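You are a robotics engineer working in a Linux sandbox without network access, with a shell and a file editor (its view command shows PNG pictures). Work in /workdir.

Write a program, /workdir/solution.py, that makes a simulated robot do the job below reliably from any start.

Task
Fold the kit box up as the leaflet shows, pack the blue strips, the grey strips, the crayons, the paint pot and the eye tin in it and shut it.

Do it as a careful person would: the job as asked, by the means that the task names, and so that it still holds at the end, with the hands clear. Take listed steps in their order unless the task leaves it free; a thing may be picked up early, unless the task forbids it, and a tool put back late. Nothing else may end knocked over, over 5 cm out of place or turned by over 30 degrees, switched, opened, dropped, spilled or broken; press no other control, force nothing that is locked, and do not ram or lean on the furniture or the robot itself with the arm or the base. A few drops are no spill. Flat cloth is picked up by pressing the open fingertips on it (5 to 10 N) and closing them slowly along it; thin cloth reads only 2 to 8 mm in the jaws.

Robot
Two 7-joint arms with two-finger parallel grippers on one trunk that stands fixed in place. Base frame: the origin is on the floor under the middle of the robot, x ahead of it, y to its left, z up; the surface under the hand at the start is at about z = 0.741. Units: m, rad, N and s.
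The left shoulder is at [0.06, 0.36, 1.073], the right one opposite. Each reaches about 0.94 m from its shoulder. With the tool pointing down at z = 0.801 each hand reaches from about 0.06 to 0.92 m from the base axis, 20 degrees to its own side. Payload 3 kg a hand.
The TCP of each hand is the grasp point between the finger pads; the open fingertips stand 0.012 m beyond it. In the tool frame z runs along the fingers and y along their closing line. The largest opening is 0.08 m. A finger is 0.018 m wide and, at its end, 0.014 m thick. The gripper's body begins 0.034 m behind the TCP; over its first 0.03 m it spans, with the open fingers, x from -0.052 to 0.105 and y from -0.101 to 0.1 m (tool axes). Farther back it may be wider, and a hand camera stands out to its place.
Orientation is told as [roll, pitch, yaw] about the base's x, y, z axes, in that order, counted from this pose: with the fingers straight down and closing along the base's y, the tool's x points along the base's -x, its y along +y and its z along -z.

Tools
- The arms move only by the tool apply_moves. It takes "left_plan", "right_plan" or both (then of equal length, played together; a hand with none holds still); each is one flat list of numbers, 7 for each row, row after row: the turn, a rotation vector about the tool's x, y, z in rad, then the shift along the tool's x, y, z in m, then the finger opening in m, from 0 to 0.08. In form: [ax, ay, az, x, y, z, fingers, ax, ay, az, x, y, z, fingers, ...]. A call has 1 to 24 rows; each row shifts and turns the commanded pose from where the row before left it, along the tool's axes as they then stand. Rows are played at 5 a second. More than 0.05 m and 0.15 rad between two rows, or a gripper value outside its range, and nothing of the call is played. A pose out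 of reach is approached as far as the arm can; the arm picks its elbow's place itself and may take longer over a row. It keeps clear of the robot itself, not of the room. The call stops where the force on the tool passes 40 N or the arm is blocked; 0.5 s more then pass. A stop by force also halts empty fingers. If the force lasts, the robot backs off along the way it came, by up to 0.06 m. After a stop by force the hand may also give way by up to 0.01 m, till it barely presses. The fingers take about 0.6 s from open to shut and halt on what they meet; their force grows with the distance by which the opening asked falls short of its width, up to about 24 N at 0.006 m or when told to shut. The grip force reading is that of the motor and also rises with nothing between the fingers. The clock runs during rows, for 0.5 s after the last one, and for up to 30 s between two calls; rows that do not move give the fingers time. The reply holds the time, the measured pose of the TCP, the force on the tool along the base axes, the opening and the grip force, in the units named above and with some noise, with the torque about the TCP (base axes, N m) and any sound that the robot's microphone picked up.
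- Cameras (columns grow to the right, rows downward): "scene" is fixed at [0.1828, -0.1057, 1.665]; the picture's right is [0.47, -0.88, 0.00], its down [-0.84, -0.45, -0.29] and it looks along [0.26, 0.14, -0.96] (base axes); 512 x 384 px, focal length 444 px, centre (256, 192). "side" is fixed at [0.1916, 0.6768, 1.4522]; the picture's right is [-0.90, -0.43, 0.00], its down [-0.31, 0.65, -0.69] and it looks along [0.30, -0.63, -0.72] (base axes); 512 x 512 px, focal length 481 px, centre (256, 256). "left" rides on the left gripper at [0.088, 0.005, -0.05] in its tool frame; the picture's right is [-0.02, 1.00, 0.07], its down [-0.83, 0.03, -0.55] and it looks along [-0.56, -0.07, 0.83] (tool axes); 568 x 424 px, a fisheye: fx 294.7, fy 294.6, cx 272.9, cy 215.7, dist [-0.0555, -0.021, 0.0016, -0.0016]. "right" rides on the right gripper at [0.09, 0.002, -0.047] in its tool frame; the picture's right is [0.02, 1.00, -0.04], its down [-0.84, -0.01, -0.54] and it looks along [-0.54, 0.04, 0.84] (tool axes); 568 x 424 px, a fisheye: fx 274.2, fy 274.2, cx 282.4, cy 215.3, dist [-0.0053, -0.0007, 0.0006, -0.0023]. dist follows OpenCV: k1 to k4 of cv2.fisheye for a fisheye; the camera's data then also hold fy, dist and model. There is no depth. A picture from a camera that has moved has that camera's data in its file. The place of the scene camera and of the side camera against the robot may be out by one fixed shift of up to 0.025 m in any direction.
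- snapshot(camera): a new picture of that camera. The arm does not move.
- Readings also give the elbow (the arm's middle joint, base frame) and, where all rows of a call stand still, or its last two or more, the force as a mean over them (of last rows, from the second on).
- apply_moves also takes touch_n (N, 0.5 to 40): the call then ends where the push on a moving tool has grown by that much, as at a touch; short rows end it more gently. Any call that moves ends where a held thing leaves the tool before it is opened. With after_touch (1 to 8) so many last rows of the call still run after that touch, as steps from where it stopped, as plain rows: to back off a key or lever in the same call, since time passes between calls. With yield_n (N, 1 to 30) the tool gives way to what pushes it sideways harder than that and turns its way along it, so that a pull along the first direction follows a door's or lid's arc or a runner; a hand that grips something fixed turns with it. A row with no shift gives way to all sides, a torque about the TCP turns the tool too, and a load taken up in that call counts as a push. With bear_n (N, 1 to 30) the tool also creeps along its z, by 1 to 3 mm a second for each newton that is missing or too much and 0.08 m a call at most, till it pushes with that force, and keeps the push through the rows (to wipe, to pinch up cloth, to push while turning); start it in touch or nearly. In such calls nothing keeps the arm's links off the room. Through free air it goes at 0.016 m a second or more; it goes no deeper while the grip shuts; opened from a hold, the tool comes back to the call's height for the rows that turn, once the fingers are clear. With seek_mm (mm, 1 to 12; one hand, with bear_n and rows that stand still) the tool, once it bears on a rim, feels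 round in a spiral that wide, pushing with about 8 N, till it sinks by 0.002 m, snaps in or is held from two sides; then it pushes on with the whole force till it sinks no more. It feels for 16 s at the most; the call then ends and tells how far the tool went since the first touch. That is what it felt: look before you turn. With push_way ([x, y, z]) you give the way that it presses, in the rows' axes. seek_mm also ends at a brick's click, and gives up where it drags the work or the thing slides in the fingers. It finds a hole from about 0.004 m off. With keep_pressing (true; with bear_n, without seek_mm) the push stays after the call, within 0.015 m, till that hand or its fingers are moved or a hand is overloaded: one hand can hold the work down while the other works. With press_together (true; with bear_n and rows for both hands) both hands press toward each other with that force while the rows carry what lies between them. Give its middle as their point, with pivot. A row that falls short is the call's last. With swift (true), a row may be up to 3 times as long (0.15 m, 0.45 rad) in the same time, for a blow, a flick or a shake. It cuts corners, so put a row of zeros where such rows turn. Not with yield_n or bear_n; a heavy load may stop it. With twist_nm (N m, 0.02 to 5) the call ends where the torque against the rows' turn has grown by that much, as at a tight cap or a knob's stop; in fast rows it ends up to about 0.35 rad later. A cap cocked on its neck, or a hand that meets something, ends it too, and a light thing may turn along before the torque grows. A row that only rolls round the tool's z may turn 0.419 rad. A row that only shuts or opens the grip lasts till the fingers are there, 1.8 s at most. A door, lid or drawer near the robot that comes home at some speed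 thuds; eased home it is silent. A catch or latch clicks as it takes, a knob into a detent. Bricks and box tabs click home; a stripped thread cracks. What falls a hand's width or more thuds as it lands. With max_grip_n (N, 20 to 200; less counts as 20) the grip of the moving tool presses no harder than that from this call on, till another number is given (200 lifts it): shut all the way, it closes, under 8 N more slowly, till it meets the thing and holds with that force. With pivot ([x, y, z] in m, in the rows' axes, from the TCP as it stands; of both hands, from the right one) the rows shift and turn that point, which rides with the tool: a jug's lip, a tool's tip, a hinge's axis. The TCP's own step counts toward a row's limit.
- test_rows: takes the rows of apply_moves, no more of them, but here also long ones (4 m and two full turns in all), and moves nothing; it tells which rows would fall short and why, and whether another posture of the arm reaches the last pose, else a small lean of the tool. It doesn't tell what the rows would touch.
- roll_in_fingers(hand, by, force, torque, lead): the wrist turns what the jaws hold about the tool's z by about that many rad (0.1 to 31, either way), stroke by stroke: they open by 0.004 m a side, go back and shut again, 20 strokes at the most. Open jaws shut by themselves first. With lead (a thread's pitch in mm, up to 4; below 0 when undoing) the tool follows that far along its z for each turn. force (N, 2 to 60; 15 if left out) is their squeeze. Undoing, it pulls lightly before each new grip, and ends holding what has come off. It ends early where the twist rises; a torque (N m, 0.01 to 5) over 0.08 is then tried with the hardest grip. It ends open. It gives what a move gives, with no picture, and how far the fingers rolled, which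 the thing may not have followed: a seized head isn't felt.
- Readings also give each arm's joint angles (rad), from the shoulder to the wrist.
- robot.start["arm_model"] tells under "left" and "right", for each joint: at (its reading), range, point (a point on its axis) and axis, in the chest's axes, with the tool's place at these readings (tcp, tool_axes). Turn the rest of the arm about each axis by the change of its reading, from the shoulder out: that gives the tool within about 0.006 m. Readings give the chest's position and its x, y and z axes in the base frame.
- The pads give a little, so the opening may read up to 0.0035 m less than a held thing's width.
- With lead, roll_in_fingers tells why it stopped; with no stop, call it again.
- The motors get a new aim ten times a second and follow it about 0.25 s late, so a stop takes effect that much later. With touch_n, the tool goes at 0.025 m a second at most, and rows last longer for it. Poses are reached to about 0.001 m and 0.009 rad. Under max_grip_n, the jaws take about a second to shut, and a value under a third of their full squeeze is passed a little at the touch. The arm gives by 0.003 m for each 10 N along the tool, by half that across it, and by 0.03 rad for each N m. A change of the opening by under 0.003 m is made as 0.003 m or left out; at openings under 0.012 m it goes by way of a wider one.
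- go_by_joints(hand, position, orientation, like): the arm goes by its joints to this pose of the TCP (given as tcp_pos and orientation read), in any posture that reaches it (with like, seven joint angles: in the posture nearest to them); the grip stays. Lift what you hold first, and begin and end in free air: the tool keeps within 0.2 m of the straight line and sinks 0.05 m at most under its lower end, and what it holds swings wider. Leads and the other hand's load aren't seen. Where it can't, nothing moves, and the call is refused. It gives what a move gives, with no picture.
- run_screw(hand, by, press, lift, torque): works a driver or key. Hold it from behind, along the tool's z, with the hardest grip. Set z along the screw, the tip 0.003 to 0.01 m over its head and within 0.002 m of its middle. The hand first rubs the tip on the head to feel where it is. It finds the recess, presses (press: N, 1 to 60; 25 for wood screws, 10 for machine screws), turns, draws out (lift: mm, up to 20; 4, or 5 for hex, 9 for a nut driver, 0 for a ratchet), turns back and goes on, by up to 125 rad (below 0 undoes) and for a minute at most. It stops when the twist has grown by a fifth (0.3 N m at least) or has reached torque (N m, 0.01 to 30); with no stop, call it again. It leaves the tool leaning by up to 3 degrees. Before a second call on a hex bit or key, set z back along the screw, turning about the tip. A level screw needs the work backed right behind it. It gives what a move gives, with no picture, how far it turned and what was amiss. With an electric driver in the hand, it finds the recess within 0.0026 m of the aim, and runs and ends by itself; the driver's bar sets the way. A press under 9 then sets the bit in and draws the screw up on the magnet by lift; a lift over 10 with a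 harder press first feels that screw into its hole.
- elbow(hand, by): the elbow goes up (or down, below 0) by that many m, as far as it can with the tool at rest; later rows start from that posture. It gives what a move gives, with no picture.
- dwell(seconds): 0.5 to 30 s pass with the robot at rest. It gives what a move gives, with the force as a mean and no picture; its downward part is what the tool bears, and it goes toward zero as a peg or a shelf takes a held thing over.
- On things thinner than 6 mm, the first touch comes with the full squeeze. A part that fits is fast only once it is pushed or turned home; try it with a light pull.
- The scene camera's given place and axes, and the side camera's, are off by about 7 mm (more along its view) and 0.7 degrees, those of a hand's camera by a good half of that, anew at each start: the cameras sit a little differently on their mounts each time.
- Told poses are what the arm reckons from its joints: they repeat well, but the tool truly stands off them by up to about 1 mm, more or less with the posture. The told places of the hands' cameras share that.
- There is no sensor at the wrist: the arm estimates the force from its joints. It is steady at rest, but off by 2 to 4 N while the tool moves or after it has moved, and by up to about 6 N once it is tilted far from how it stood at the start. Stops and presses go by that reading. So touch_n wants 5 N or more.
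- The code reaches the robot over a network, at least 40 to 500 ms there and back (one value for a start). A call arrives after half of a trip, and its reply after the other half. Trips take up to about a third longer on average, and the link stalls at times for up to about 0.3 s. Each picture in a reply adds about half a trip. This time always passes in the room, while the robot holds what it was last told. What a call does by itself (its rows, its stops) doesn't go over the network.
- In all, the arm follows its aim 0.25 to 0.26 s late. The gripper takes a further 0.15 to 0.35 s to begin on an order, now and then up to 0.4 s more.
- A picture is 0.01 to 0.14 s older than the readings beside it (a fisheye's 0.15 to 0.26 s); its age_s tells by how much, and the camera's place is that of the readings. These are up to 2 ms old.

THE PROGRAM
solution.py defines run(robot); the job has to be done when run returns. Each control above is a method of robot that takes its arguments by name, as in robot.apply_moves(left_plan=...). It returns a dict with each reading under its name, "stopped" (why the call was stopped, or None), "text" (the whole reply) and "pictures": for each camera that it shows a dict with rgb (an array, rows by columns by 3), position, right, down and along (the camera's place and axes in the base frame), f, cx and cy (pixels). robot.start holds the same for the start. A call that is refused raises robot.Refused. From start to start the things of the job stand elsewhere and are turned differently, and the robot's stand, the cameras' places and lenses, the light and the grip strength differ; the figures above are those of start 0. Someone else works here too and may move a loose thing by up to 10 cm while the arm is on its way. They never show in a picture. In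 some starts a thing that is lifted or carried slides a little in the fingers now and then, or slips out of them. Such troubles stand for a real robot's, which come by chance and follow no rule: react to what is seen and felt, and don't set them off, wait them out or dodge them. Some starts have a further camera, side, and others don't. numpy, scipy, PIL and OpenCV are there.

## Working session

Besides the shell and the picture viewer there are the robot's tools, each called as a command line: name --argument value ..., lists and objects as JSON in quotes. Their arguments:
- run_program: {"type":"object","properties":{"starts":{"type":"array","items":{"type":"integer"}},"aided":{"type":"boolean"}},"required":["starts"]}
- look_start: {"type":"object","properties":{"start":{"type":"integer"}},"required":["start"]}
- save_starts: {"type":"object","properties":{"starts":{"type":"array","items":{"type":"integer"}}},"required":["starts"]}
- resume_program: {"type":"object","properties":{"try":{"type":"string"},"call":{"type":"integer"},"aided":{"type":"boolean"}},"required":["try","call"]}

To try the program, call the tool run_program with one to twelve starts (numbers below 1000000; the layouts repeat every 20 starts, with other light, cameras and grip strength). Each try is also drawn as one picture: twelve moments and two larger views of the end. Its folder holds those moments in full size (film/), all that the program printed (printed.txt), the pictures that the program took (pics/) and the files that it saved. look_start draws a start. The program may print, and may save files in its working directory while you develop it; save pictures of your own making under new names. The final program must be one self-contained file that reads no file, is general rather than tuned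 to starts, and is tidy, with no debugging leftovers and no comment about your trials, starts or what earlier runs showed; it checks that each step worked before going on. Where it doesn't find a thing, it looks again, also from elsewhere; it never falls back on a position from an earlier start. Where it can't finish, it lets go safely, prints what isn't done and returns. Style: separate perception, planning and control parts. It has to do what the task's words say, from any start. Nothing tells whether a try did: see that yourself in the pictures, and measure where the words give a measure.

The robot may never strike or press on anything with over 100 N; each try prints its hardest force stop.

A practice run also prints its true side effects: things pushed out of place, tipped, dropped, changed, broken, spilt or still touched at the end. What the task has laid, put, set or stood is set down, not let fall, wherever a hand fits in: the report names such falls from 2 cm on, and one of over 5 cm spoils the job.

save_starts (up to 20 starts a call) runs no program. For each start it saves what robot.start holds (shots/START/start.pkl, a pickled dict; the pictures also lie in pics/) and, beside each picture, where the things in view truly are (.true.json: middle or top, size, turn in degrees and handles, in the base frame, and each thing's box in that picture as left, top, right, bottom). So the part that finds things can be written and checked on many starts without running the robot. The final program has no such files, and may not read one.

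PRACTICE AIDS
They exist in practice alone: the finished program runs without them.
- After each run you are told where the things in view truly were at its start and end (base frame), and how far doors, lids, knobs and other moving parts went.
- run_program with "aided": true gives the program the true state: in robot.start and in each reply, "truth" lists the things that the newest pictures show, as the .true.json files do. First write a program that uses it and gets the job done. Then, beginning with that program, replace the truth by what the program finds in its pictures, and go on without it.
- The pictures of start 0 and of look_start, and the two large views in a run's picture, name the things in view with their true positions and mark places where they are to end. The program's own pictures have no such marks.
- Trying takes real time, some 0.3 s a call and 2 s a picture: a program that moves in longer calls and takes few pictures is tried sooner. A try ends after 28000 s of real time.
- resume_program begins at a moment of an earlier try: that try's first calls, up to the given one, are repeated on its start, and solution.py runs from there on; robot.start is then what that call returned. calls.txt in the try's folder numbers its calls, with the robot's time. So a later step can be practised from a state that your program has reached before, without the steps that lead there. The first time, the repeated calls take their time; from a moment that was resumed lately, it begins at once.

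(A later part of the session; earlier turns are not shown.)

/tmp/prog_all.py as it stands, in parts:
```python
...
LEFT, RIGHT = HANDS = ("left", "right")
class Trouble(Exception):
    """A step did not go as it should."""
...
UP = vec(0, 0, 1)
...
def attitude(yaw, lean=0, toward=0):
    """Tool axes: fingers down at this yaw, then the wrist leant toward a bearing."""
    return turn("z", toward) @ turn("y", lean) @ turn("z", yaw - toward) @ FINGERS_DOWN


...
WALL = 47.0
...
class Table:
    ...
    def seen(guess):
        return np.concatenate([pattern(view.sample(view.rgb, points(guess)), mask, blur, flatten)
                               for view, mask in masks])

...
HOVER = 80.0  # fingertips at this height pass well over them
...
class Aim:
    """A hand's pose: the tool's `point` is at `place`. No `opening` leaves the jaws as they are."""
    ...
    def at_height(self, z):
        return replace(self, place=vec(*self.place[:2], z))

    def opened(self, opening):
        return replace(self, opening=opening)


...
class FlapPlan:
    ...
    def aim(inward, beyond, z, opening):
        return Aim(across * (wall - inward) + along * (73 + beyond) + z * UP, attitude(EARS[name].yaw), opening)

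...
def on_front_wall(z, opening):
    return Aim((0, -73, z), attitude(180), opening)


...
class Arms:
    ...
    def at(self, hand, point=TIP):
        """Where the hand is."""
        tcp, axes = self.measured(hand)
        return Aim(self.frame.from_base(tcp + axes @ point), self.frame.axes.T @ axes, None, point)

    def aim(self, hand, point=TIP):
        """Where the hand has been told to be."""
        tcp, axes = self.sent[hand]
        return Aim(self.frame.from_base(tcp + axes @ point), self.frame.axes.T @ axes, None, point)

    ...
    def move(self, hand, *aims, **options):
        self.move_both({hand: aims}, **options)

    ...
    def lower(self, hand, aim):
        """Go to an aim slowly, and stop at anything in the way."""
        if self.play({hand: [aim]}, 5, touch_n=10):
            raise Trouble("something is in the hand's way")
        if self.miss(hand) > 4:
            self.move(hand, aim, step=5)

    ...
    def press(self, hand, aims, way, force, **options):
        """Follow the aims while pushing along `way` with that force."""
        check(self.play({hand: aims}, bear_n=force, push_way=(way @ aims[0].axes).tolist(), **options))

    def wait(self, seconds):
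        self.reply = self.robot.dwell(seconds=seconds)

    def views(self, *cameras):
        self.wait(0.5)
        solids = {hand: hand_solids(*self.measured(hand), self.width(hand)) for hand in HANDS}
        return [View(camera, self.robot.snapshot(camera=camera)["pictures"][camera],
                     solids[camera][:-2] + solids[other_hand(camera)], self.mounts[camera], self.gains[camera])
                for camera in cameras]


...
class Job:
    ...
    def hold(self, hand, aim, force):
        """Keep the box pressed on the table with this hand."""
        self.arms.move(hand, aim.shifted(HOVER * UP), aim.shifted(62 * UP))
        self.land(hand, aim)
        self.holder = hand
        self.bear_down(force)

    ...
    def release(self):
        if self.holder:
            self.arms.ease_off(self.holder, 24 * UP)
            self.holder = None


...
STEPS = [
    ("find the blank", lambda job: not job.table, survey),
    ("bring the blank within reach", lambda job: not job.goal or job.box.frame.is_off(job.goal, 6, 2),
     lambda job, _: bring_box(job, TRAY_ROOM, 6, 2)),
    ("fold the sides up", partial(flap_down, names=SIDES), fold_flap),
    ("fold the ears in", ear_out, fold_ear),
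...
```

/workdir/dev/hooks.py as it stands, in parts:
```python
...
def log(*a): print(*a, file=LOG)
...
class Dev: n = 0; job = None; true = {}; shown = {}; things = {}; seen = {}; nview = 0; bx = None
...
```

```bash
cd /workdir && cat > dev/reseat.py <<'E'

def _t():
    job = Dev.job; arms = job.arms
    def see(tag):
        job.release(); arms.move(RIGHT, arms.aim(RIGHT).at_height(HOVER).opened(40)); arms.move(RIGHT, Aim((0, -73, 125), attitude(180), 80)); arms.views(RIGHT)
        log('  SEE', tag, Dev.true['wall top'], Dev.true['inner wall'], Dev.n - Dev.seen['kit box wall top'])
    see('start')
    job.hold(RIGHT, on_front_wall(WALL, 0), 30); arms.wait(20); see('tips 30')
    arms.wait(30); see('later')
    arms.move(RIGHT, on_front_wall(HOVER, 40), on_front_wall(60, 40)); arms.lower(RIGHT, on_front_wall(20, 40))
    arms.press(RIGHT, [arms.at(RIGHT).opened(14)] * 16, -UP, 30); arms.wait(20); see('palm 30')
    arms.wait(30); see('later')
    raise Trouble('end')
_t.__name__ = STEPS[7][0]; STEPS[7] = _t
E
./mk with=reseat 078_start116 7; sed -n '/^#41[89]/,/== 7/p' runs/078_start116/log.txt | cut -c1-130
```

```text
resume 078_start116 call 435 pack the blue strips
#418 raise_back_wall | l[0.3,175.9,128.9] F[0,0,-1] g65.6 | r[0.4,-72.9,21.0] F[0,-1,1] g9.5 | l=12 | box[0, 0, 2] y0
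#419 raise_back_wall | l[0.1,84.0,53.7] F[0,0,0] g65.6 | BW=90 fbe=90 l=4 | box[0, 0, 0] y0
#420 wait<raise_back_wall | WT=84
#421 raise_back_wall | l[0.3,284.9,102.7] F[1,-1,-1] g65.6 | IW=97 l=0
#422 let_go_of_tray<raise_back_wall | r[0.1,-73.0,20.0] F[1,1,2] g9.5
#423 let_go_of_tray<raise_back_wall | r[0.1,-73.0,18.8] F[1,1,2] g39.4 | WT=82
#424 let_go_of_tray<raise_back_wall | r[0.0,-73.3,80.0] F[0,0,-1] g39.4
#425 hold<raise_back_wall | r[-0.3,-71.8,109.9] F[1,0,1] g0.0
#426 lower<land | r[-0.4,-74.0,54.5] F[0,1,3] g0.0
#427 touch<land | r[-0.5,-73.2,50.8] F[0,2,4] g0.0 | touch
#428 press<bear_down | r[-0.1,-72.3,50.3] F[-4,-2,20] g0.0
#430 ease_off<release | r[0.2,-74.0,65.8] F[1,1,0] g0.0
#431 take_places<inspect | l[-0.3,329.4,125.5] F[2,-1,-2] g79.6 | r[0.7,-73.7,125.1] F[1,0,0] g79.9
#432 swing<take_places | l[-0.1,330.4,210.3] F[0,-1,1] g79.6 | fbe=88
#433 swing<take_places | r[-0.3,-4.7,149.7] F[0,1,0] g79.9
  FIT#435 [455.1 191.1 735.4] y-0.3 n134 0.56 err[-0.1 -0.1 -0.9] 0.3 
  FIT#435 [455.2 191.1 735.4] y-0.0 n139 0.59 err[-0.2 -0.1 -0.9] 0.0 BW=42~1.0(90)
== 7 pack the blue strips call 435 t=1062.2
```

```bash
cd /workdir; ls; ls src dev; wc -l src/*; cat mk; cat dev/sub.py; cat dev/reseat.py
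```

```text
dev
lastlog
lg
ll
lr
mk
mont
pics
runs
shots
solution.py
src
src_077
src_079
src_080
start0
sy
dev:
a.png
all_left.png
all_right.png
all_scene.png
all_side.png
arm.py
b.png
c.png
cam.py
e1.py
e2.py
e3.py
e4.py
e5.py
e6.py
ear.py
ev.py
force2.py
hooks.py
items.py
jl.py
lay.py
lib.py
lib2.py
mock.py
old_job.py
pics.py
prog.py
refront.py
reseat.py
roll.py
show.py
sub.py
t1.py
t10.py
t11.py
t12.py
t13.py
t2.py
t3.py
t4.py
t5.py
t6.py
t7.py
t8.py
t9.py
tb.py

src:
1_models.py
2_perception.py
3_things.py
4_planning.py
5_moves.py
6_control.py
7_job.py
  288 src/1_models.py
  268 src/2_perception.py
  121 src/3_things.py
  119 src/4_planning.py
  255 src/5_moves.py
  160 src/6_control.py
  600 src/7_job.py
 1811 total
#!/usr/bin/env python3
"""mk [until=NAME] [RUN STEP] | mk final"""
import sys,glob,base64,zlib,pickle
a=sys.argv[1:]; src=''.join(open(f).read() for f in sorted(glob.glob('/workdir/src/[0-9]_*.py')))
if a!=['final']:
    until=[x[6:] for x in a if x.startswith('until=')]; a=[x for x in a if '=' not in x]; state=None
    if a:
        d=sorted(glob.glob('/workdir/runs/'+a[0]+'*'))[-1]; b=open(f'{d}/state{int(a[1]):02d}.pkl','rb').read()
        st=pickle.loads(b); state=base64.b64encode(zlib.compress(b)).decode(); print('resume',d.split('/')[-1],'call',st['n'],st['name'])
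    src+=open('/workdir/dev/hooks.py').read()+f'STATE = {state!r}\nUNTIL = {(until or [None])[0]!r}\n'
    for x in sys.argv[1:]:
        if x.startswith('with='): src+=open('/workdir/dev/'+x[5:]+'.py').read()
compile(src,'s','exec'); open('/workdir/solution.py','w').write(src)
import symtable,builtins,re
def walk(t):
    yield t
    for c in t.get_children(): yield from walk(c)
top=symtable.symtable(src,'s','exec'); defined={s.get_name() for s in top.get_symbols() if s.is_assigned() or s.is_imported() or s.is_namespace()}|set(dir(builtins))
used={s.get_name() for t in walk(top) for s in t.get_symbols() if s.is_global() and s.is_referenced()}
if used-defined: print('UNDEFINED',used-defined)
if a==['final']: print('unused',defined-used-set(dir(builtins))-{'run'},[m for m in re.findall(r'    def (\w+)',src) if len(re.findall(r'\b'+m+r'\b',src))<2], 'long',[i+1 for i,l in enumerate(src.split('\n')) if len(l)>120])
def sub(f,a,b,n=1):
    f={'1':'src/1_models.py','2':'src/2_perception.py','3':'src/3_things.py','4':'src/4_planning.py','5':'src/5_moves.py','6':'src/6_control.py','7':'src/7_job.py'}.get(str(f),f); f='/workdir/'+f
    s=open(f).read(); assert s.count(a)==1 or (n==0 and s.count(a)),(f,a,s.count(a)); open(f,'w').write(s.replace(a,b))

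def _t():
    job = Dev.job; arms = job.arms
    def see(tag):
        job.release(); arms.move(RIGHT, arms.aim(RIGHT).at_height(HOVER).opened(40)); arms.move(RIGHT, Aim((0, -73, 125), attitude(180), 80)); arms.views(RIGHT)
        log('  SEE', tag, Dev.true['wall top'], Dev.true['inner wall'], Dev.n - Dev.seen['kit box wall top'])
    see('start')
    job.hold(RIGHT, on_front_wall(WALL, 0), 30); arms.wait(20); see('tips 30')
    arms.wait(30); see('later')
    arms.move(RIGHT, on_front_wall(HOVER, 40), on_front_wall(60, 40)); arms.lower(RIGHT, on_front_wall(20, 40))
    arms.press(RIGHT, [arms.at(RIGHT).opened(14)] * 16, -UP, 30); arms.wait(20); see('palm 30')
    arms.wait(30); see('later')
    raise Trouble('end')
_t.__name__ = STEPS[7][0]; STEPS[7] = _t
```

```bash
cd /workdir; cat src/7_job.py
```

```text
# ----------------------------------------------- control: what the steps share

class Job:
    """What is known of the scene, and the routines that the steps share."""
    TRIES = 5

    def __init__(self, robot):
        self.arms = Arms(robot)
        self.box = self.table = self.room = self.goal = self.holder = self.doubted = None
        self.waits, self.things, self.packed = {}, {}, set()
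        self.overfolds = {name: flap.overfold for name, flap in FLAPS.items()}

    def attempt(self, title, left_to_do, act):
        """Act on the part of a step that is seen to be left to do, until none is left."""
        part, tried = None, []
        while tried.count(part) <= self.TRIES:
            try:
                part = left_to_do(self)
                if not part:
                    return
                if tried.count(part) < self.TRIES:
                    act(self, part)
            except (Trouble, self.arms.robot.Refused) as trouble:
                print(f"{title}: {trouble}")
                self.back_off()
            tried.append(part)
        raise Trouble(f"could not {title}")

    def back_off(self):
        """Let go, and draw the hands back the way they point; one that holds the box down goes last."""
        for hand in sorted(HANDS, key=lambda hand: hand == self.holder):
            now, opening = self.arms.at(hand), self.arms.width(hand) + (6 if self.things else 45)
            backward = -now.axes[:, 2]
            if now.place[2] < 120 or backward[2] < 0.8:
                if hand != self.holder and self.arms.width(hand) > 2:
                    self.arms.ease_off(hand, 0, opening)
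                self.arms.ease_off(hand, backward * (90 if backward[2] > 0.8 else 190))
        self.holder = None

    def adopt(self, box):
        self.box, self.arms.frame = box, box.frame

    def look(self, hand):
        """Make sure, with the camera of the hand that is about to work, that the box has stayed in its place.

        A place that this camera doubted last time, and that a full inspection has confirmed, is believed.
        """
        views, frame = self.arms.views(hand), self.box.frame
        confirmed, self.doubted = self.doubted and not self.doubted.is_off(frame, 4, 2), frame
        if not confirmed and views[0].burnt.mean() < 0.35 and find_box(views, self.box, {}).frame.is_off(frame, 6, 3):
            raise Trouble("the box has moved")
        self.doubted = None

    def inspect(self, unsure=()):
        """Measure the box and its `unsure` folds from over its working place, or else from higher up."""
        self.arms.frame, (poses, cameras) = self.goal, viewpoints(self.box)
        self.take_places(poses)
        views = self.arms.views(*cameras)
        try:
            self.adopt(find_box(views, self.box, dict(unsure)))
        except Trouble:
            self.take_places({hand: aim.shifted((-30, 0, 110)) for hand, aim in poses.items()})
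            views += self.arms.views(*cameras)
            self.adopt(find_box(views, search_box(views, self.box, 200, 48, 10), dict(unsure)))
        return views

    def take_places(self, poses):
        """Bring each hand to its pose from above and from its own end of the box."""
        arms, retreats = self.arms, {}
        self.release()
        for hand, side in OWN_END.items():
            now = arms.aim(hand)
            above = now.at_height(max(now.place[2], 125))
            back = side * max(side * (poses[hand].place[1] - now.place[1]), 0)
            retreats[hand] = [above, above.shifted((0, back, 0)).opened(80)]
        arms.play(retreats)
        for hand in HANDS:
            arms.swing(hand, poses[hand])
        self.waits = poses

    def step_back(self, hand):
        self.arms.move(hand, self.arms.aim(hand).at_height(HOVER + 10), self.waits[hand].opened(80))

    def land(self, hand, aim, doubt=5):
        """Set the fingertips on the card, which lies up to `doubt` above or below where it is thought."""
        self.arms.lower(hand, aim.shifted((CARD + doubt) * UP))
        if not self.arms.touch(hand, -(2 * doubt + 2) * UP, 0.85, 6):
            raise Trouble("there is no card under the hand")

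    def hold(self, hand, aim, force):
        """Keep the box pressed on the table with this hand."""
        self.arms.move(hand, aim.shifted(HOVER * UP), aim.shifted(62 * UP))
        self.land(hand, aim)
        self.holder = hand
        self.bear_down(force)

    def bear_down(self, force):
        self.arms.press(self.holder, [self.arms.aim(self.holder)] * 6, -UP, force, keep_pressing=True)

    def release(self):
        if self.holder:
            self.arms.ease_off(self.holder, 24 * UP)
            self.holder = None


# ---------------------------------------- control: finding and placing the box

def find_blank(job):
    """Search the table for the blank from one place after another; return the pictures that show it."""
    arms = job.arms
    arms.frame = Frame(TABLE_ABOUT * UP)
    for shift in ((0, 0, 0), (40, 80, -70), (40, -40, -70)):
        arms.reset_cameras()
        job.take_places({hand: aim.shifted(shift) for hand, aim in OVERVIEW.items()})
        views = arms.views(*HANDS)
        box = search_box(views, Box(Frame(MIDDLE_OF_SEARCH)), 200, 60, 10)
        fit = fit_box(views, box, height=True, mounts=True, reaches=(12, 8, 5, 3, 2))
        if fit.share > 0.4:
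            job.adopt(fit.box)
            return views
    raise Trouble("the blank is not to be seen")


def survey(job, _):
    """Find the blank and the free part of the table, and correct the cameras' mounts on the blank."""
    arms, rounds = job.arms, [find_blank(job)]
    arms.gains = {view.camera: colour_gain(view, job.box) for view in rounds[0]}
    land_on_blank(job, 18)
    job.adopt(job.box.moved((np.mean([arms.at(hand).place[2] for hand in HANDS]) - CARD) * UP))
    leave_blank(job)
    arms.frame = Frame(job.box.frame.origin)
    for poses in ROUND_THE_BLANK:
        job.take_places(poses)
        rounds.append(arms.views(*HANDS))
    views = sum(rounds, [])
    job.adopt(fit_box(views, job.box, mounts=True, reaches=(12, 8, 5, 3, 2, 2)).box)
    for pair in (rounds[0], rounds[-1]):
        if find_box(pair, job.box, {}).frame.is_off(job.box.frame, 3, 1.5):
            raise Trouble("the pictures of the blank disagree")
    job.table = Table(views, job.box)


def land_on_blank(job, doubt):
    aims = on_blank(job.box.frame.yaw)
    job.arms.move_both({hand: [aim.at_height(HOVER), aim.at_height(55)] for hand, aim in aims.items()})
    for hand, aim in aims.items():
        job.land(hand, aim, doubt)


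def leave_blank(job):
    """Lift the hands to where they see the blank, but no nearer to the trunk than the arms can fold."""
    arms, ways = job.arms, {}
    for hand in HANDS:
        aim = arms.aim(hand)
        shift = vec(max(-40, 400 - arms.frame.to_base(aim.place)[0]), 0, 150) @ arms.frame.axes
        ways[hand] = [aim.shifted(50 * UP), aim.shifted(shift).opened(80)]
    arms.move_both(ways)


def drag_blank(job, grip=0.82, stroke=80):
    """Drag the blank one stroke toward its goal; it follows the fingertips by the share `grip`."""
    arms, now = job.arms, job.box.frame
    land_on_blank(job, 5)
    shift, yaw = now.from_base(job.goal.origin) / grip, (job.goal.yaw - now.yaw) / grip
    starts = {hand: arms.at(hand) for hand in HANDS}
    length = max(np.linalg.norm(shift + turn("z", yaw) @ start.place - start.place) for start in starts.values())
    part, ramp = min(1, stroke / length), np.cumsum(np.minimum(np.arange(1, 25), 6))
    arms.play({hand: [Aim(shift * k + turn("z", yaw * k) @ start.place, turn("z", yaw * k) @ start.axes)
                      for k in part * ramp / ramp[-1]] for hand, start in starts.items()}, bear_n=7)
    job.adopt(job.box.moved(grip * part * now.axes @ shift, grip * part * yaw))
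    leave_blank(job)
    job.adopt(find_box(arms.views(*HANDS), job.box, {}))


def grip_tray(job):
    job.take_places(waiting_for({RIGHT: on_front_wall(0, 40), LEFT: Aim((0, 260, 0), attitude(-90))}))
    job.arms.move(RIGHT, on_front_wall(HOVER, 40), on_front_wall(60, 40))
    job.arms.lower(RIGHT, on_front_wall(20, 40))
    job.arms.move(RIGHT, on_front_wall(20, 7))
    if not 8 < job.arms.width(RIGHT) < 14:
        raise Trouble("the front wall is not in the jaws")


def carry_tray(job):
    job.adopt(replace(job.box, frame=job.goal))
    job.arms.move(RIGHT, on_front_wall(20.5, 7), step=8)


def let_go_of_tray(job):
    for z, opening in ((19.5, None), (19.5, 40), (HOVER, 40)):
        job.arms.move(RIGHT, on_front_wall(z, opening))


def choose_place(job, room):
    if room != job.room:
        job.room, job.goal = room, best_frame(job.table, room, job.arms.shoulders, job.box.frame)


def bring_box(job, room, distance=20, angle=6):
    """Bring the box to the place that offers this room, if it is farther off than allowed."""
    choose_place(job, room)
    for _ in range(8):
        if not job.box.frame.is_off(job.goal, distance, angle):
            return
        if job.box.fold("inner wall") > 80:
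            grip_tray(job)
            carry_tray(job)
            let_go_of_tray(job)
            job.inspect()
        else:
            drag_blank(job)
        distance, angle = 6, 2
    raise Trouble("the box does not follow the hands")


# ------------------------------------------------------------ control: folding

def find_rim(arms, hand, beside, inward):
    """Feel for a flat panel's rim from `beside` it, and rest the fingertips there; tell whether it was felt."""
    arms.move(hand, beside.at_height(HOVER), beside.at_height(40))
    arms.lower(hand, beside.at_height(8))
    arms.move(hand, beside.at_height(1.4), step=2)
    felt = arms.touch(hand, 16 * inward)
    if felt:
        arms.shift(hand, -inward)
        arms.touch(hand, -4.4 * UP, 0.4, 7)
    return felt


def lift_flap(arms, plan, fold):
    """Lift a flap by friction on its rim until a finger can push it; return how far off plan that ends.

    A flat one is lifted twice: after the first time it stands high enough for a surer hold.
    """
    hand, out = plan.flap.hand, plan.out
    if fold < 7:
        if not find_rim(arms, hand, plan.beside(0, 6), -out):
            raise Trouble("the card's rim is not to be felt")
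        low, fold = arms.at(hand, plan.point), 10
        plan.root[2] = low.place[2]
        arms.press(hand, plan.lifting(low, [0] * 6 + [2, 6, 12, 19, 26, 33]), -out, 12)
        arms.move(hand, low.shifted(8 * out + 18 * UP), low.shifted(8 * out + 4 * UP), step=5)
        arms.move(hand, low.shifted(3 * out + UP), step=2)
    else:
        arms.move(hand, plan.beside(fold, 6).at_height(HOVER))
        arms.lower(hand, plan.beside(fold, 6))
    if not arms.touch(hand, -15 * out):
        raise Trouble("the card's rim is not to be felt")
    touching, angles = arms.at(hand, plan.point), fold + vec(0, 0, 0, 0, 2, 6, 11, 16, 21, 26)
    plan.root[:2] = (touching.place - plan.rim(fold))[:2]
    arms.press(hand, plan.lifting(touching, angles), -out, 12)
    return angles[-1], arms.at(hand, plan.point).place - plan.pushing(angles[-1]).place


def fold_flap(job, name):
    arms, plan, flap, fold = job.arms, FlapPlan(name), FLAPS[name], job.box.fold(name)
    hand, holder = flap.hand, other_hand(flap.hand)
    bring_box(job, TRAY_ROOM if name in SIDES else LID_ROOM)
    job.take_places(waiting_for({hand: plan.beside(0, 0), holder: flap.holder}))
    job.hold(holder, flap.holder, 27)
    job.look(hand)
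    if fold < 30:
        fold, offset = lift_flap(arms, plan, fold)
    else:
        start, offset = plan.pushing(fold).shifted(10 * plan.out), 0
        arms.move(hand, start.at_height(HOVER))
        arms.lower(hand, start)
        if fold > flap.rest - 12:
            job.overfolds[name] = min(job.overfolds[name] + 1.4 * (flap.rest - fold), flap.overfold + 10)
    arms.move(hand, *(plan.pushing(angle).shifted(offset * np.interp(angle, (fold + 9, 90), (1, 0)))
                      for angle in np.linspace(fold + 4, 100, 10)))
    arms.move(hand, *(plan.pushing(angle) for angle in np.linspace(105, job.overfolds[name], 14)), slack=9)
    if flap.seconds:
        arms.wait(flap.seconds)
    arms.move(hand, *plan.leaving(job.overfolds[name]))
    job.step_back(hand)
    job.adopt(job.box.folded({name: flap.rest}))


def flap_down(job, names):
    job.inspect(dict.fromkeys(names, range(0, 115, 6)))
    return next((name for name in names if job.box.fold(name) < FLAPS[name].rest - 4), None)


def fold_ear(job, name):
    arms, ear, side = job.arms, EARS[name], PANELS[name].parent
    sweep, pinch, leave = ear_plan(name, job.box.fold(side))
    bring_box(job, TRAY_ROOM)
    job.take_places(waiting_for({ear.hand: sweep[0], other_hand(ear.hand): ear.holder}))
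    job.hold(other_hand(ear.hand), ear.holder, 20)
    job.look(ear.hand)
    arms.move(ear.hand, sweep[0].at_height(HOVER))
    arms.lower(ear.hand, sweep[0])
    arms.move(ear.hand, *sweep, step=7)
    arms.move(ear.hand, *pinch)
    arms.move(ear.hand, *leave, step=15)
    job.step_back(ear.hand)
    job.adopt(job.box.folded({name: 88, side: 87 if "front" in name else 83}))


def ear_out(job):
    """The first ear that has not been folded yet, or has sprung out again."""
    views = job.inspect(dict.fromkeys(SIDES, range(70, 100, 5)))
    job.adopt(job.box.folded({name: ear_fold(views, job.box, name) for name in EARS}))
    return next((name for name in EARS if job.box.fold(name) < 60), None)


def raise_front(job, plan):
    """Lift the flat front wall by friction on the inner wall's rim, and push it nearly upright."""
    arms, inward = job.arms, vec(0, 1, 0)
    for _ in range(4):
        if not find_rim(arms, RIGHT, plan.before_rim(), inward):
            break
        arms.press(RIGHT, plan.lifting(arms.at(RIGHT, plan.FIRST).place), inward, 12)
        if arms.force(RIGHT) @ inward < -6:
            break
    aims = plan.raising()
    for part in (aims[:2], aims[2:4], aims[4:]):
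        arms.move(RIGHT, *part, step=5)
    seen = judge_folds(arms.views(RIGHT), job.box, [{"front wall": fold} for fold in (0, 10, 84)])
    if seen.fold("front wall") < 45:
        raise Trouble("the front wall has slipped off the finger")
    job.adopt(job.box.folded(dict.fromkeys(FRONT, 50)))
    arms.move(RIGHT, *plan.reaching_over(), step=4, slack=7)


def latch(arms):
    """Pinch the double wall together with no load on its tabs, then bear on it with the palm till they click."""
    for _ in range(6):
        for openings, force in (([3] * 10, 3), ([6] * 10 + [12] * 14, 30)):
            arms.press(RIGHT, [arms.at(RIGHT).opened(opening) for opening in openings], -UP, force)
            if "click" in arms.reply["text"]:
                return
            if arms.width(RIGHT) < 6:
                raise Trouble("the front wall is not in the jaws")
    raise Trouble("the tabs have not clicked home")


def fold_front(job, _):
    """Raise the front wall, roll the inner wall over the ears and press its tabs home."""
    arms, plan, flat = job.arms, FrontPlan(), job.box.fold("wall top") == 0
    bring_box(job, TRAY_ROOM, *((20, 6) if flat else (45, 15)))
    job.take_places(waiting_for({RIGHT: Aim((0, -60, 0), attitude(90)), LEFT: ON_BACK_WALL}))
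    job.hold(LEFT, ON_BACK_WALL, 27)
    job.look(RIGHT)
    if flat:
        raise_front(job, plan)
    else:
        arms.move(RIGHT, plan.raising_again()[0].at_height(HOVER + 20))
        arms.move(RIGHT, *plan.raising_again(), step=5, slack=7)
    job.bear_down(9)
    arms.push(RIGHT, plan.rolling())
    job.release()
    arms.push(RIGHT, plan.tucking())
    latch(arms)
    arms.wait(30)
    job.adopt(job.box.folded(dict.fromkeys(FRONT + SIDES, 89)))
    arms.move(RIGHT, *(arms.at(RIGHT).shifted(z * UP).opened(40) for z in (12, HOVER)), step=8)


def front_loose(job):
    """Unless its tabs hold it, the front wall springs far out."""
    bent = job.box.fold("wall top") > 0
    views = job.inspect({"front wall": range(10, 91, 10)} if bent else {})
    if min(job.box.fold(name) for name in FRONT) > 80:
        return False
    if bent:
        states = [(fold, 0, 0) for fold in range(0, 31, 5)] + [(fold, 50, 50) for fold in range(20, 81, 5)]
        job.adopt(judge_folds(views, job.box, [dict(zip(FRONT, state)) for state in states]))
    return True


def raise_back_wall(job, _):
    """Tip the tray so that the left hand gets under the lid, and crease the back wall upright."""
    arms, gripping, shares = job.arms, on_front_wall(20, 6), np.linspace(0, 1, 13)
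    choose_place(job, PACK_ROOM)
    grip_tray(job)
    carry_tray(job)
    arms.move(LEFT, behind_lid(320, 120, 65))
    arms.move(RIGHT, *(tipped(gripping, tip) for tip in np.linspace(2, 30, 12)))
    arms.move(LEFT, under_lid(30, 15, 65), step=15)
    arms.move_both({RIGHT: [tipped(gripping, 30 - 30 * k) for k in shares],
                    LEFT: [under_lid(30 - 30 * k, 18 + 37 * k, 65 - 10 * k) for k in shares]})
    arms.move(LEFT, under_lid(0, 62, 55), under_lid(0, 72, 55), behind_lid(112, 120, 55), behind_lid(100, 90, 52),
              behind_lid(88, 68, 45), behind_lid(76, 60, 40), step=8)
    arms.wait(15)
    arms.move(LEFT, behind_lid(100, 90, 52), behind_lid(127, 158, 55),
              *(under_lid(0, slope, 58) for slope in (60, 48, 36)), behind_lid(280, 110, 55), step=15)
    let_go_of_tray(job)
    job.adopt(job.box.folded({"back wall": 40}))
    job.hold(RIGHT, on_front_wall(WALL, 0), 20)  # seats the tabs again, on which the tray has hung
    arms.wait(5)


def back_wall_down(job):
    job.inspect({"back wall": range(0, 91, 4)} if job.box.fold("back wall") > 0 else {})
    return job.box.fold("back wall") < 28


# ------------------------------------------------------------ control: packing

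def locate(job, name):
    """Look for the loose things from above, moving on until the named one is among them."""
    arms, box, loose = job.arms, job.box.frame.origin, [other for other in KINDS if other not in job.packed]
    spots = [job.things[name].top[:2]] if name in job.things else []
    for spot in spots + [(470, -150), box[:2], (470, -320), (430, -100), (530, -200)]:
        (x, y), views = np.clip(spot, (430, -350), (530, box[1] - 120)), []
        for aside in (-45, 45):
            arms.swing(RIGHT, arms.from_base(looking_down_at(x + aside, y, box[2])))
            views += arms.views(RIGHT)
        grid = level_grid(260, 720, y - 180, y + 220, box[2] + 28, 2)
        found = {other: find_thing(views, other, job.things.get(other), grid) for other in loose}
        job.things.update({other: thing for other, thing in found.items() if thing})
        if found[name]:
            return
    raise Trouble("it cannot be found")


def with_obstacles(job, name):
    """The thing, and points on the edges of the box and of the other things."""
    return job.things[name], np.concatenate([job.box.rim(), *(job.things[other].rim() for other in job.things
                                                              if other != name)])


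def make_room(job, name):
    """Slide a thing that is hemmed in a little way, with the shut fingertips on its top."""
    arms, (thing, obstacles) = job.arms, with_obstacles(job, name)
    aim = arms.from_base(Aim(thing.top, plan_grasp(thing, obstacles).aim.axes, 0))
    arms.move(RIGHT, aim.at_height(HOVER), aim.shifted(25 * UP))
    job.land(RIGHT, aim)
    start, shift = arms.at(RIGHT), freeing_shift(thing, obstacles) @ arms.frame.axes
    arms.press(RIGHT, [start.shifted(share * shift) for share in np.linspace(0, 1.2, 16)], -UP, 6)
    arms.ease_off(RIGHT, 70 * UP)


def pick(job, name):
    """Take the thing in the jaws, after a last look from just above it; return it as they would set it down."""
    arms = job.arms
    aim = arms.from_base(plan_grasp(*with_obstacles(job, name)).aim)
    arms.move(RIGHT, aim.at_height(HOVER + 20).opened(70), aim.at_height(58).opened(70))
    thing = best_match(arms.views(RIGHT), [job.things[name]], ON_ITS_LEVEL, 0.15)
    if not thing or np.linalg.norm(thing.top - job.things[name].top) > 8:
        raise Trouble("it has moved")
    job.things[name] = thing
    aim = arms.from_base(plan_grasp(*with_obstacles(job, name)).aim)
    arms.move(RIGHT, *[aim.at_height(56)] * 3)
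    arms.lower(RIGHT, aim)
    arms.play({RIGHT: [aim.opened(0)]}, max_grip_n=20)
    if not -6 < arms.width(RIGHT) - thing.size[1] < 4:
        raise Trouble("it is not in the jaws")
    tcp, axes = arms.measured(RIGHT)
    return replace(thing, top=thing.top - axes[:, 1] * ((thing.top - tcp) @ axes[:, 1])).tipped_level()


def carry(job, thing):
    """Carry the held thing over its slot; return the aim for setting it down, allowing for a slide in the jaws."""
    arms, grip, width = job.arms, job.arms.measured(RIGHT), job.arms.width(RIGHT)
    before = best_match(arms.views(RIGHT), [thing], IN_THE_JAWS, 0.22)
    top, yaw = slot(thing, job.things["blue strips"])
    aim, height = Aim(top, attitude(yaw), None, (thing.top - grip[0]) @ grip[1]), OVER_WALLS + thing.size[2]

    def carry_to(goal, step):
        arms.move(RIGHT, goal.at_height(height), step=step)
        if arms.width(RIGHT) < width - 5:
            raise Trouble("it has slipped out of the jaws")

    carry_to(arms.aim(RIGHT, aim.point), 10)
    carry_to(Aim((0, -40, 0), attitude(90), None, aim.point), 18)
    job.look(RIGHT)
    carry_to(aim, 18)
    views, hover = arms.views(RIGHT), arms.measured(RIGHT)
    after = before and best_match(views, [before.carried(grip, hover)], IN_THE_JAWS, 0.22)
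    slide = after.carried(hover, grip).top - before.top if after else vec(0, 0, 0)
    return replace(aim, point=aim.point + slide @ grip[1])


def set_down(arms, thing, aim):
    """Lower the held thing to the aim for its top until it rests, and let go of it."""
    height = OVER_WALLS + thing.size[2]
    arms.move(RIGHT, aim.at_height(height))
    if not arms.touch(RIGHT, (aim.place[2] + 7 - height) * UP, 4, 8):
        arms.touch(RIGHT, -17 * UP, 0.75, 6)
    arms.ease_off(RIGHT, 0, arms.width(RIGHT) + 7)


def push_aside(job, thing, aim):
    """Push the first bundle of strips from where it was set down to its place."""
    arms, beside = job.arms, Aim(aim.place + (thing.size[1] / 2 + FINGER + 8, 0, -tip_depth(thing)), aim.axes, 0)
    arms.move(RIGHT, beside.at_height(OVER_WALLS))
    arms.lower(RIGHT, beside)
    arms.touch(RIGHT, (-8 - ELBOW_ROOM, 0, 0), 2, 10)
    arms.move(RIGHT, beside, beside.at_height(OVER_WALLS), step=15)
    job.things[thing.name] = replace(thing, top=thing.top - ELBOW_ROOM * arms.frame.axes[:, 0])


def pack(job, name):
    """Find the thing, free it if it is hemmed in, and put it in the box; or else back where it was."""
    arms = job.arms
    job.packed.discard(name)
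    bring_box(job, PACK_ROOM)
    locate(job, name)
    for _ in range(2):
        if plan_grasp(*with_obstacles(job, name)).leeway < 4:
            make_room(job, name)
            locate(job, name)
    thing, grip = pick(job, name), arms.measured(RIGHT)
    try:
        aim = carry(job, thing)
    except Trouble:
        if arms.width(RIGHT) > 10:
            set_down(arms, thing, arms.from_base(Aim(thing.top, grip[1], None, (thing.top - grip[0]) @ grip[1])))
        raise
    set_down(arms, thing, aim)
    job.things[name] = thing.carried(grip, arms.measured(RIGHT))
    job.packed.add(name)
    arms.move(RIGHT, arms.aim(RIGHT).at_height(OVER_WALLS), step=10)
    if name == "blue strips":
        push_aside(job, job.things[name], aim)


def unpacked(job, name):
    """The thing's name, unless it is seen to lie well in the box."""
    views = job.inspect()
    if name in job.packed:
        last, shifts = job.things[name], [(0, 0, 0)] + [(x, y, 0) for x in (-8, 8) for y in (-8, 8)]
        thing = best_match(views, [replace(last, top=last.top + shift) for shift in shifts], OF_KNOWN_SIZE, 0.15)
        if thing:
            job.things[name] = thing
            if lies_inside(thing, job.box):
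                return None
    return name


# ----------------------------------------------------------- control: shutting

def lower_lid(job):
    """Bring the lid down till its tuck is over the front wall; the right hand keeps the tray in place."""
    arms, leant = job.arms, attitude(90, 40, -90)
    backstop = Aim((0, -78.5, 41), leant, 60, NOSE)
    closing = [behind_lid(*on_lid(fold, distance), np.interp(fold, (10, 45, 70), (48, 40, 20)), 18)
               for fold, distance in ((8, 35), (16, 36), (25, 37), (33, 39), (40, 42),
                                      (46, 46), (52, 52), (58, 60), (64, 68), (70, 75))]
    job.hold(RIGHT, Aim((0, -73, WALL), leant, 60, HEEL), 16)
    arms.move(LEFT, behind_lid(320, 110, 55, 18), behind_lid(280, 80, 55, 18), under_lid(0, 26, 55, 18))
    arms.move(LEFT, *(under_lid(0, slope, 55, 18) for slope in (36, 48, 60, 72)), behind_lid(112, 120, 55, 18),
              behind_lid(98, 88, 52, 18), closing[0], step=12)
    arms.move(LEFT, *closing[1:5], step=4)
    arms.wait(10)
    job.release()
    arms.move(RIGHT, backstop.shifted((0, -36, 34)), backstop.shifted((0, -36, 5)), backstop, step=8)
    arms.move(LEFT, *closing[5:], step=4)
    arms.move(LEFT, *(astride_lid(70, yaw, -7) for yaw in np.linspace(-90, 0, 14)), astride_lid(70))
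    arms.move(RIGHT, backstop.shifted((-15, -36, 9)), against_tuck(70, 35).shifted((0, -18, 15)))


def shut(job, _):
    """Lower the lid, bend its tuck in behind the front wall and press it home."""
    arms, tucked = job.arms, against_tuck(72.5, 108)
    lower_lid(job)
    arms.move(RIGHT, *(against_tuck(70, fold) for fold in (35, 35, 50, 60, 70, 80, 90, 100, 108)))
    arms.move_both({RIGHT: [tucked], LEFT: [astride_lid(72.5)]})
    arms.move(LEFT, astride_lid(77.5), step=2)
    arms.move_both({RIGHT: [tucked.shifted((0, -8, 0))], LEFT: [astride_lid(80)]}, step=3)
    arms.move_both({RIGHT: [tucked.shifted((0, -40, 10))], LEFT: [astride_lid(85)]}, step=10)
    arms.move(LEFT, astride_lid(88.5), step=2)
    arms.wait(20)
    arms.shift(LEFT, (0, 4, 60), step=3)
    job.adopt(job.box.folded({"back wall": 89, "lid": 91, "tuck": 90}))


def lid_open(job):
    job.inspect({"back wall": range(20, 91, 5), "lid": range(0, 94, 3)})
    return job.box.fold("back wall") + job.box.fold("lid") < 175


# --------------------------------------------------------------------- the job

STEPS = [
    ("find the blank", lambda job: not job.table, survey),
    ("bring the blank within reach", lambda job: not job.goal or job.box.frame.is_off(job.goal, 6, 2),
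     lambda job, _: bring_box(job, TRAY_ROOM, 6, 2)),
    ("fold the sides up", partial(flap_down, names=SIDES), fold_flap),
    ("fold the ears in", ear_out, fold_ear),
    ("lock the front wall", front_loose, fold_front),
    ("crease the lid's flaps", partial(flap_down, names=LID_FLAPS), fold_flap),
    ("raise the back wall", back_wall_down, raise_back_wall),
    *((f"pack the {name}", partial(unpacked, name=name), pack) for name in KINDS),
    ("shut the lid", lid_open, shut),
]


def run(robot):
    job = Job(robot)
    for index, step in enumerate(STEPS):
        try:
            job.attempt(*step)
        except (Trouble, robot.Refused):
            print("Not done:", "; ".join(title for title, _, _ in STEPS[index:]))
            return
    print("The box is folded, packed and shut.")
```

resume_program --try "078_start116" --call 435 --aided true

```text
start 116: the program ran to its end; ended at 1212 s after 33 calls; force stops 1, the hardest at 40 N; side effects: none; picture: runs/082_start116/film.png
truly, at the start (base frame, m): kit box middle [0.501, 0.221, 0.736], turned 27.0 degrees; blue strips middle [0.535, -0.115, 0.751], turned 106.0 degrees; kit box inside top [0.5, 0.223, 0.738], turned 27.0 degrees; grey strips middle [0.484, -0.13, 0.751], turned -84.0 degrees; crayons middle [0.355, -0.136, 0.752], turned 90.0 degrees; paint pot middle [0.418, -0.068, 0.759], turned 173.0 degrees; eye tin middle [0.412, -0.158, 0.752], turned -179.0 degrees; box leaflet middle [0.778, 0.164, 0.867], turned -91.0 degrees; kit box right front ear middle [0.64, 0.176, 0.736], turned to -0.0 degrees (shut 90.0, open 0.0); kit box right side middle [0.595, 0.268, 0.736], turned to 0.0 degrees (shut 90.0, open 0.0); kit box front wall middle [0.545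, 0.131, 0.736], turned to -0.0 degrees (shut 90.0, open 0.0); kit box wall top middle [0.557, 0.107, 0.736], turned to -0.0 degrees (shut 90.0, open 0.0); kit box inner wall middle [0.569, 0.084, 0.736], turned to 0.0 degrees (shut 90.0, open 0.0); kit box right back ear middle [0.55, 0.357, 0.736], turned to 0.0 degrees (shut 90.0, open 0.0); kit box back wall middle [0.456, 0.311, 0.736], turned to -0.0 degrees (shut 90.0, open 0.0); kit box left front ear middle [0.452, 0.083, 0.736], turned to -0.0 degrees (shut 90.0, open 0.0)
truly, at the end (base frame, m): kit box middle [0.455, 0.191, 0.736], turned 0.0 degrees; blue strips middle [0.535, -0.115, 0.751], turned 106.0 degrees; kit box inside top [0.455, 0.193, 0.738], turned 0.0 degrees; grey strips middle [0.484, -0.13, 0.751], turned -84.0 degrees; crayons middle [0.355, -0.136, 0.752], turned 90.0 degrees; paint pot middle [0.418, -0.068, 0.759], turned 173.0 degrees; eye tin middle [0.412, -0.158, 0.752], turned -179.0 degrees; kit box wall top middle [0.455, 0.117, 0.783], turned to 87.0 degrees (shut 90.0, open 0.0); kit box inner wall middle [0.455, 0.121, 0.76], turned to 92.1 degrees (shut 90.0, open 0.0); kit box front wall middle [0.454, 0.114, 0.76], turned to 89.4 degrees (shut 90.0, open 0.0); kit box right front ear middle [0.507, 0.117, 0.76], turned to 89.6 degrees (shut 90.0, open 0.0); kit box left front ear middle [0.402, 0.118, 0.76], turned to 89.6 degrees (shut 90.0, open 0.0); kit box lid flap middle [0.456, 0.4, 0.884], turned to 65.1 degrees (shut 90.0, open 0.0); kit box right side middle [0.537, 0.191, 0.76], turned to 89.2 degrees (shut 90.0, open 0.0); kit box left side middle [0.373, 0.191, 0.76], turned to 89.2 degrees (shut 90.0, open 0.0); kit box right back ear middle [0.51,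 0.265, 0.76], turned to 87.5 degrees (shut 90.0, open 0.0)
truly, parts that move: kit box right front ear turns from 90 (shut) to 0 (open) degrees: -0 at the start, -13.2 to 161.8 on the way, 89.6 at the end; kit box right side turns from 90 (shut) to 0 (open) degrees: 0 at the start, 0 to 146.2 on the way, 89.2 at the end; kit box front wall turns from 90 (shut) to 0 (open) degrees: -0 at the start, -0 to 90.6 on the way, 89.4 at the end; kit box wall top turns from 90 (shut) to 0 (open) degrees: -0 at the start, -0 to 89.3 on the way, 87 at the end; kit box inner wall turns from 90 (shut) to 0 (open) degrees: 0 at the start, 0 to 129.5 on the way, 92.1 at the end; kit box right back ear turns from 90 (shut) to 0 (open) degrees: 0 at the start, -27.9 to 162.6 on the way, 87.5 at the end; kit box back wall turns from 90 (shut) to 0 (open) degrees: -0 at the start, -0.8 to 90.5 on the way, 90.5 at the end; kit box left front ear turns from 90 (shut) to 0 (open) degrees: -0 at the start, -25.9 to 163 on the way, 89.6 at the end
FAILED pack the blue strips end
```

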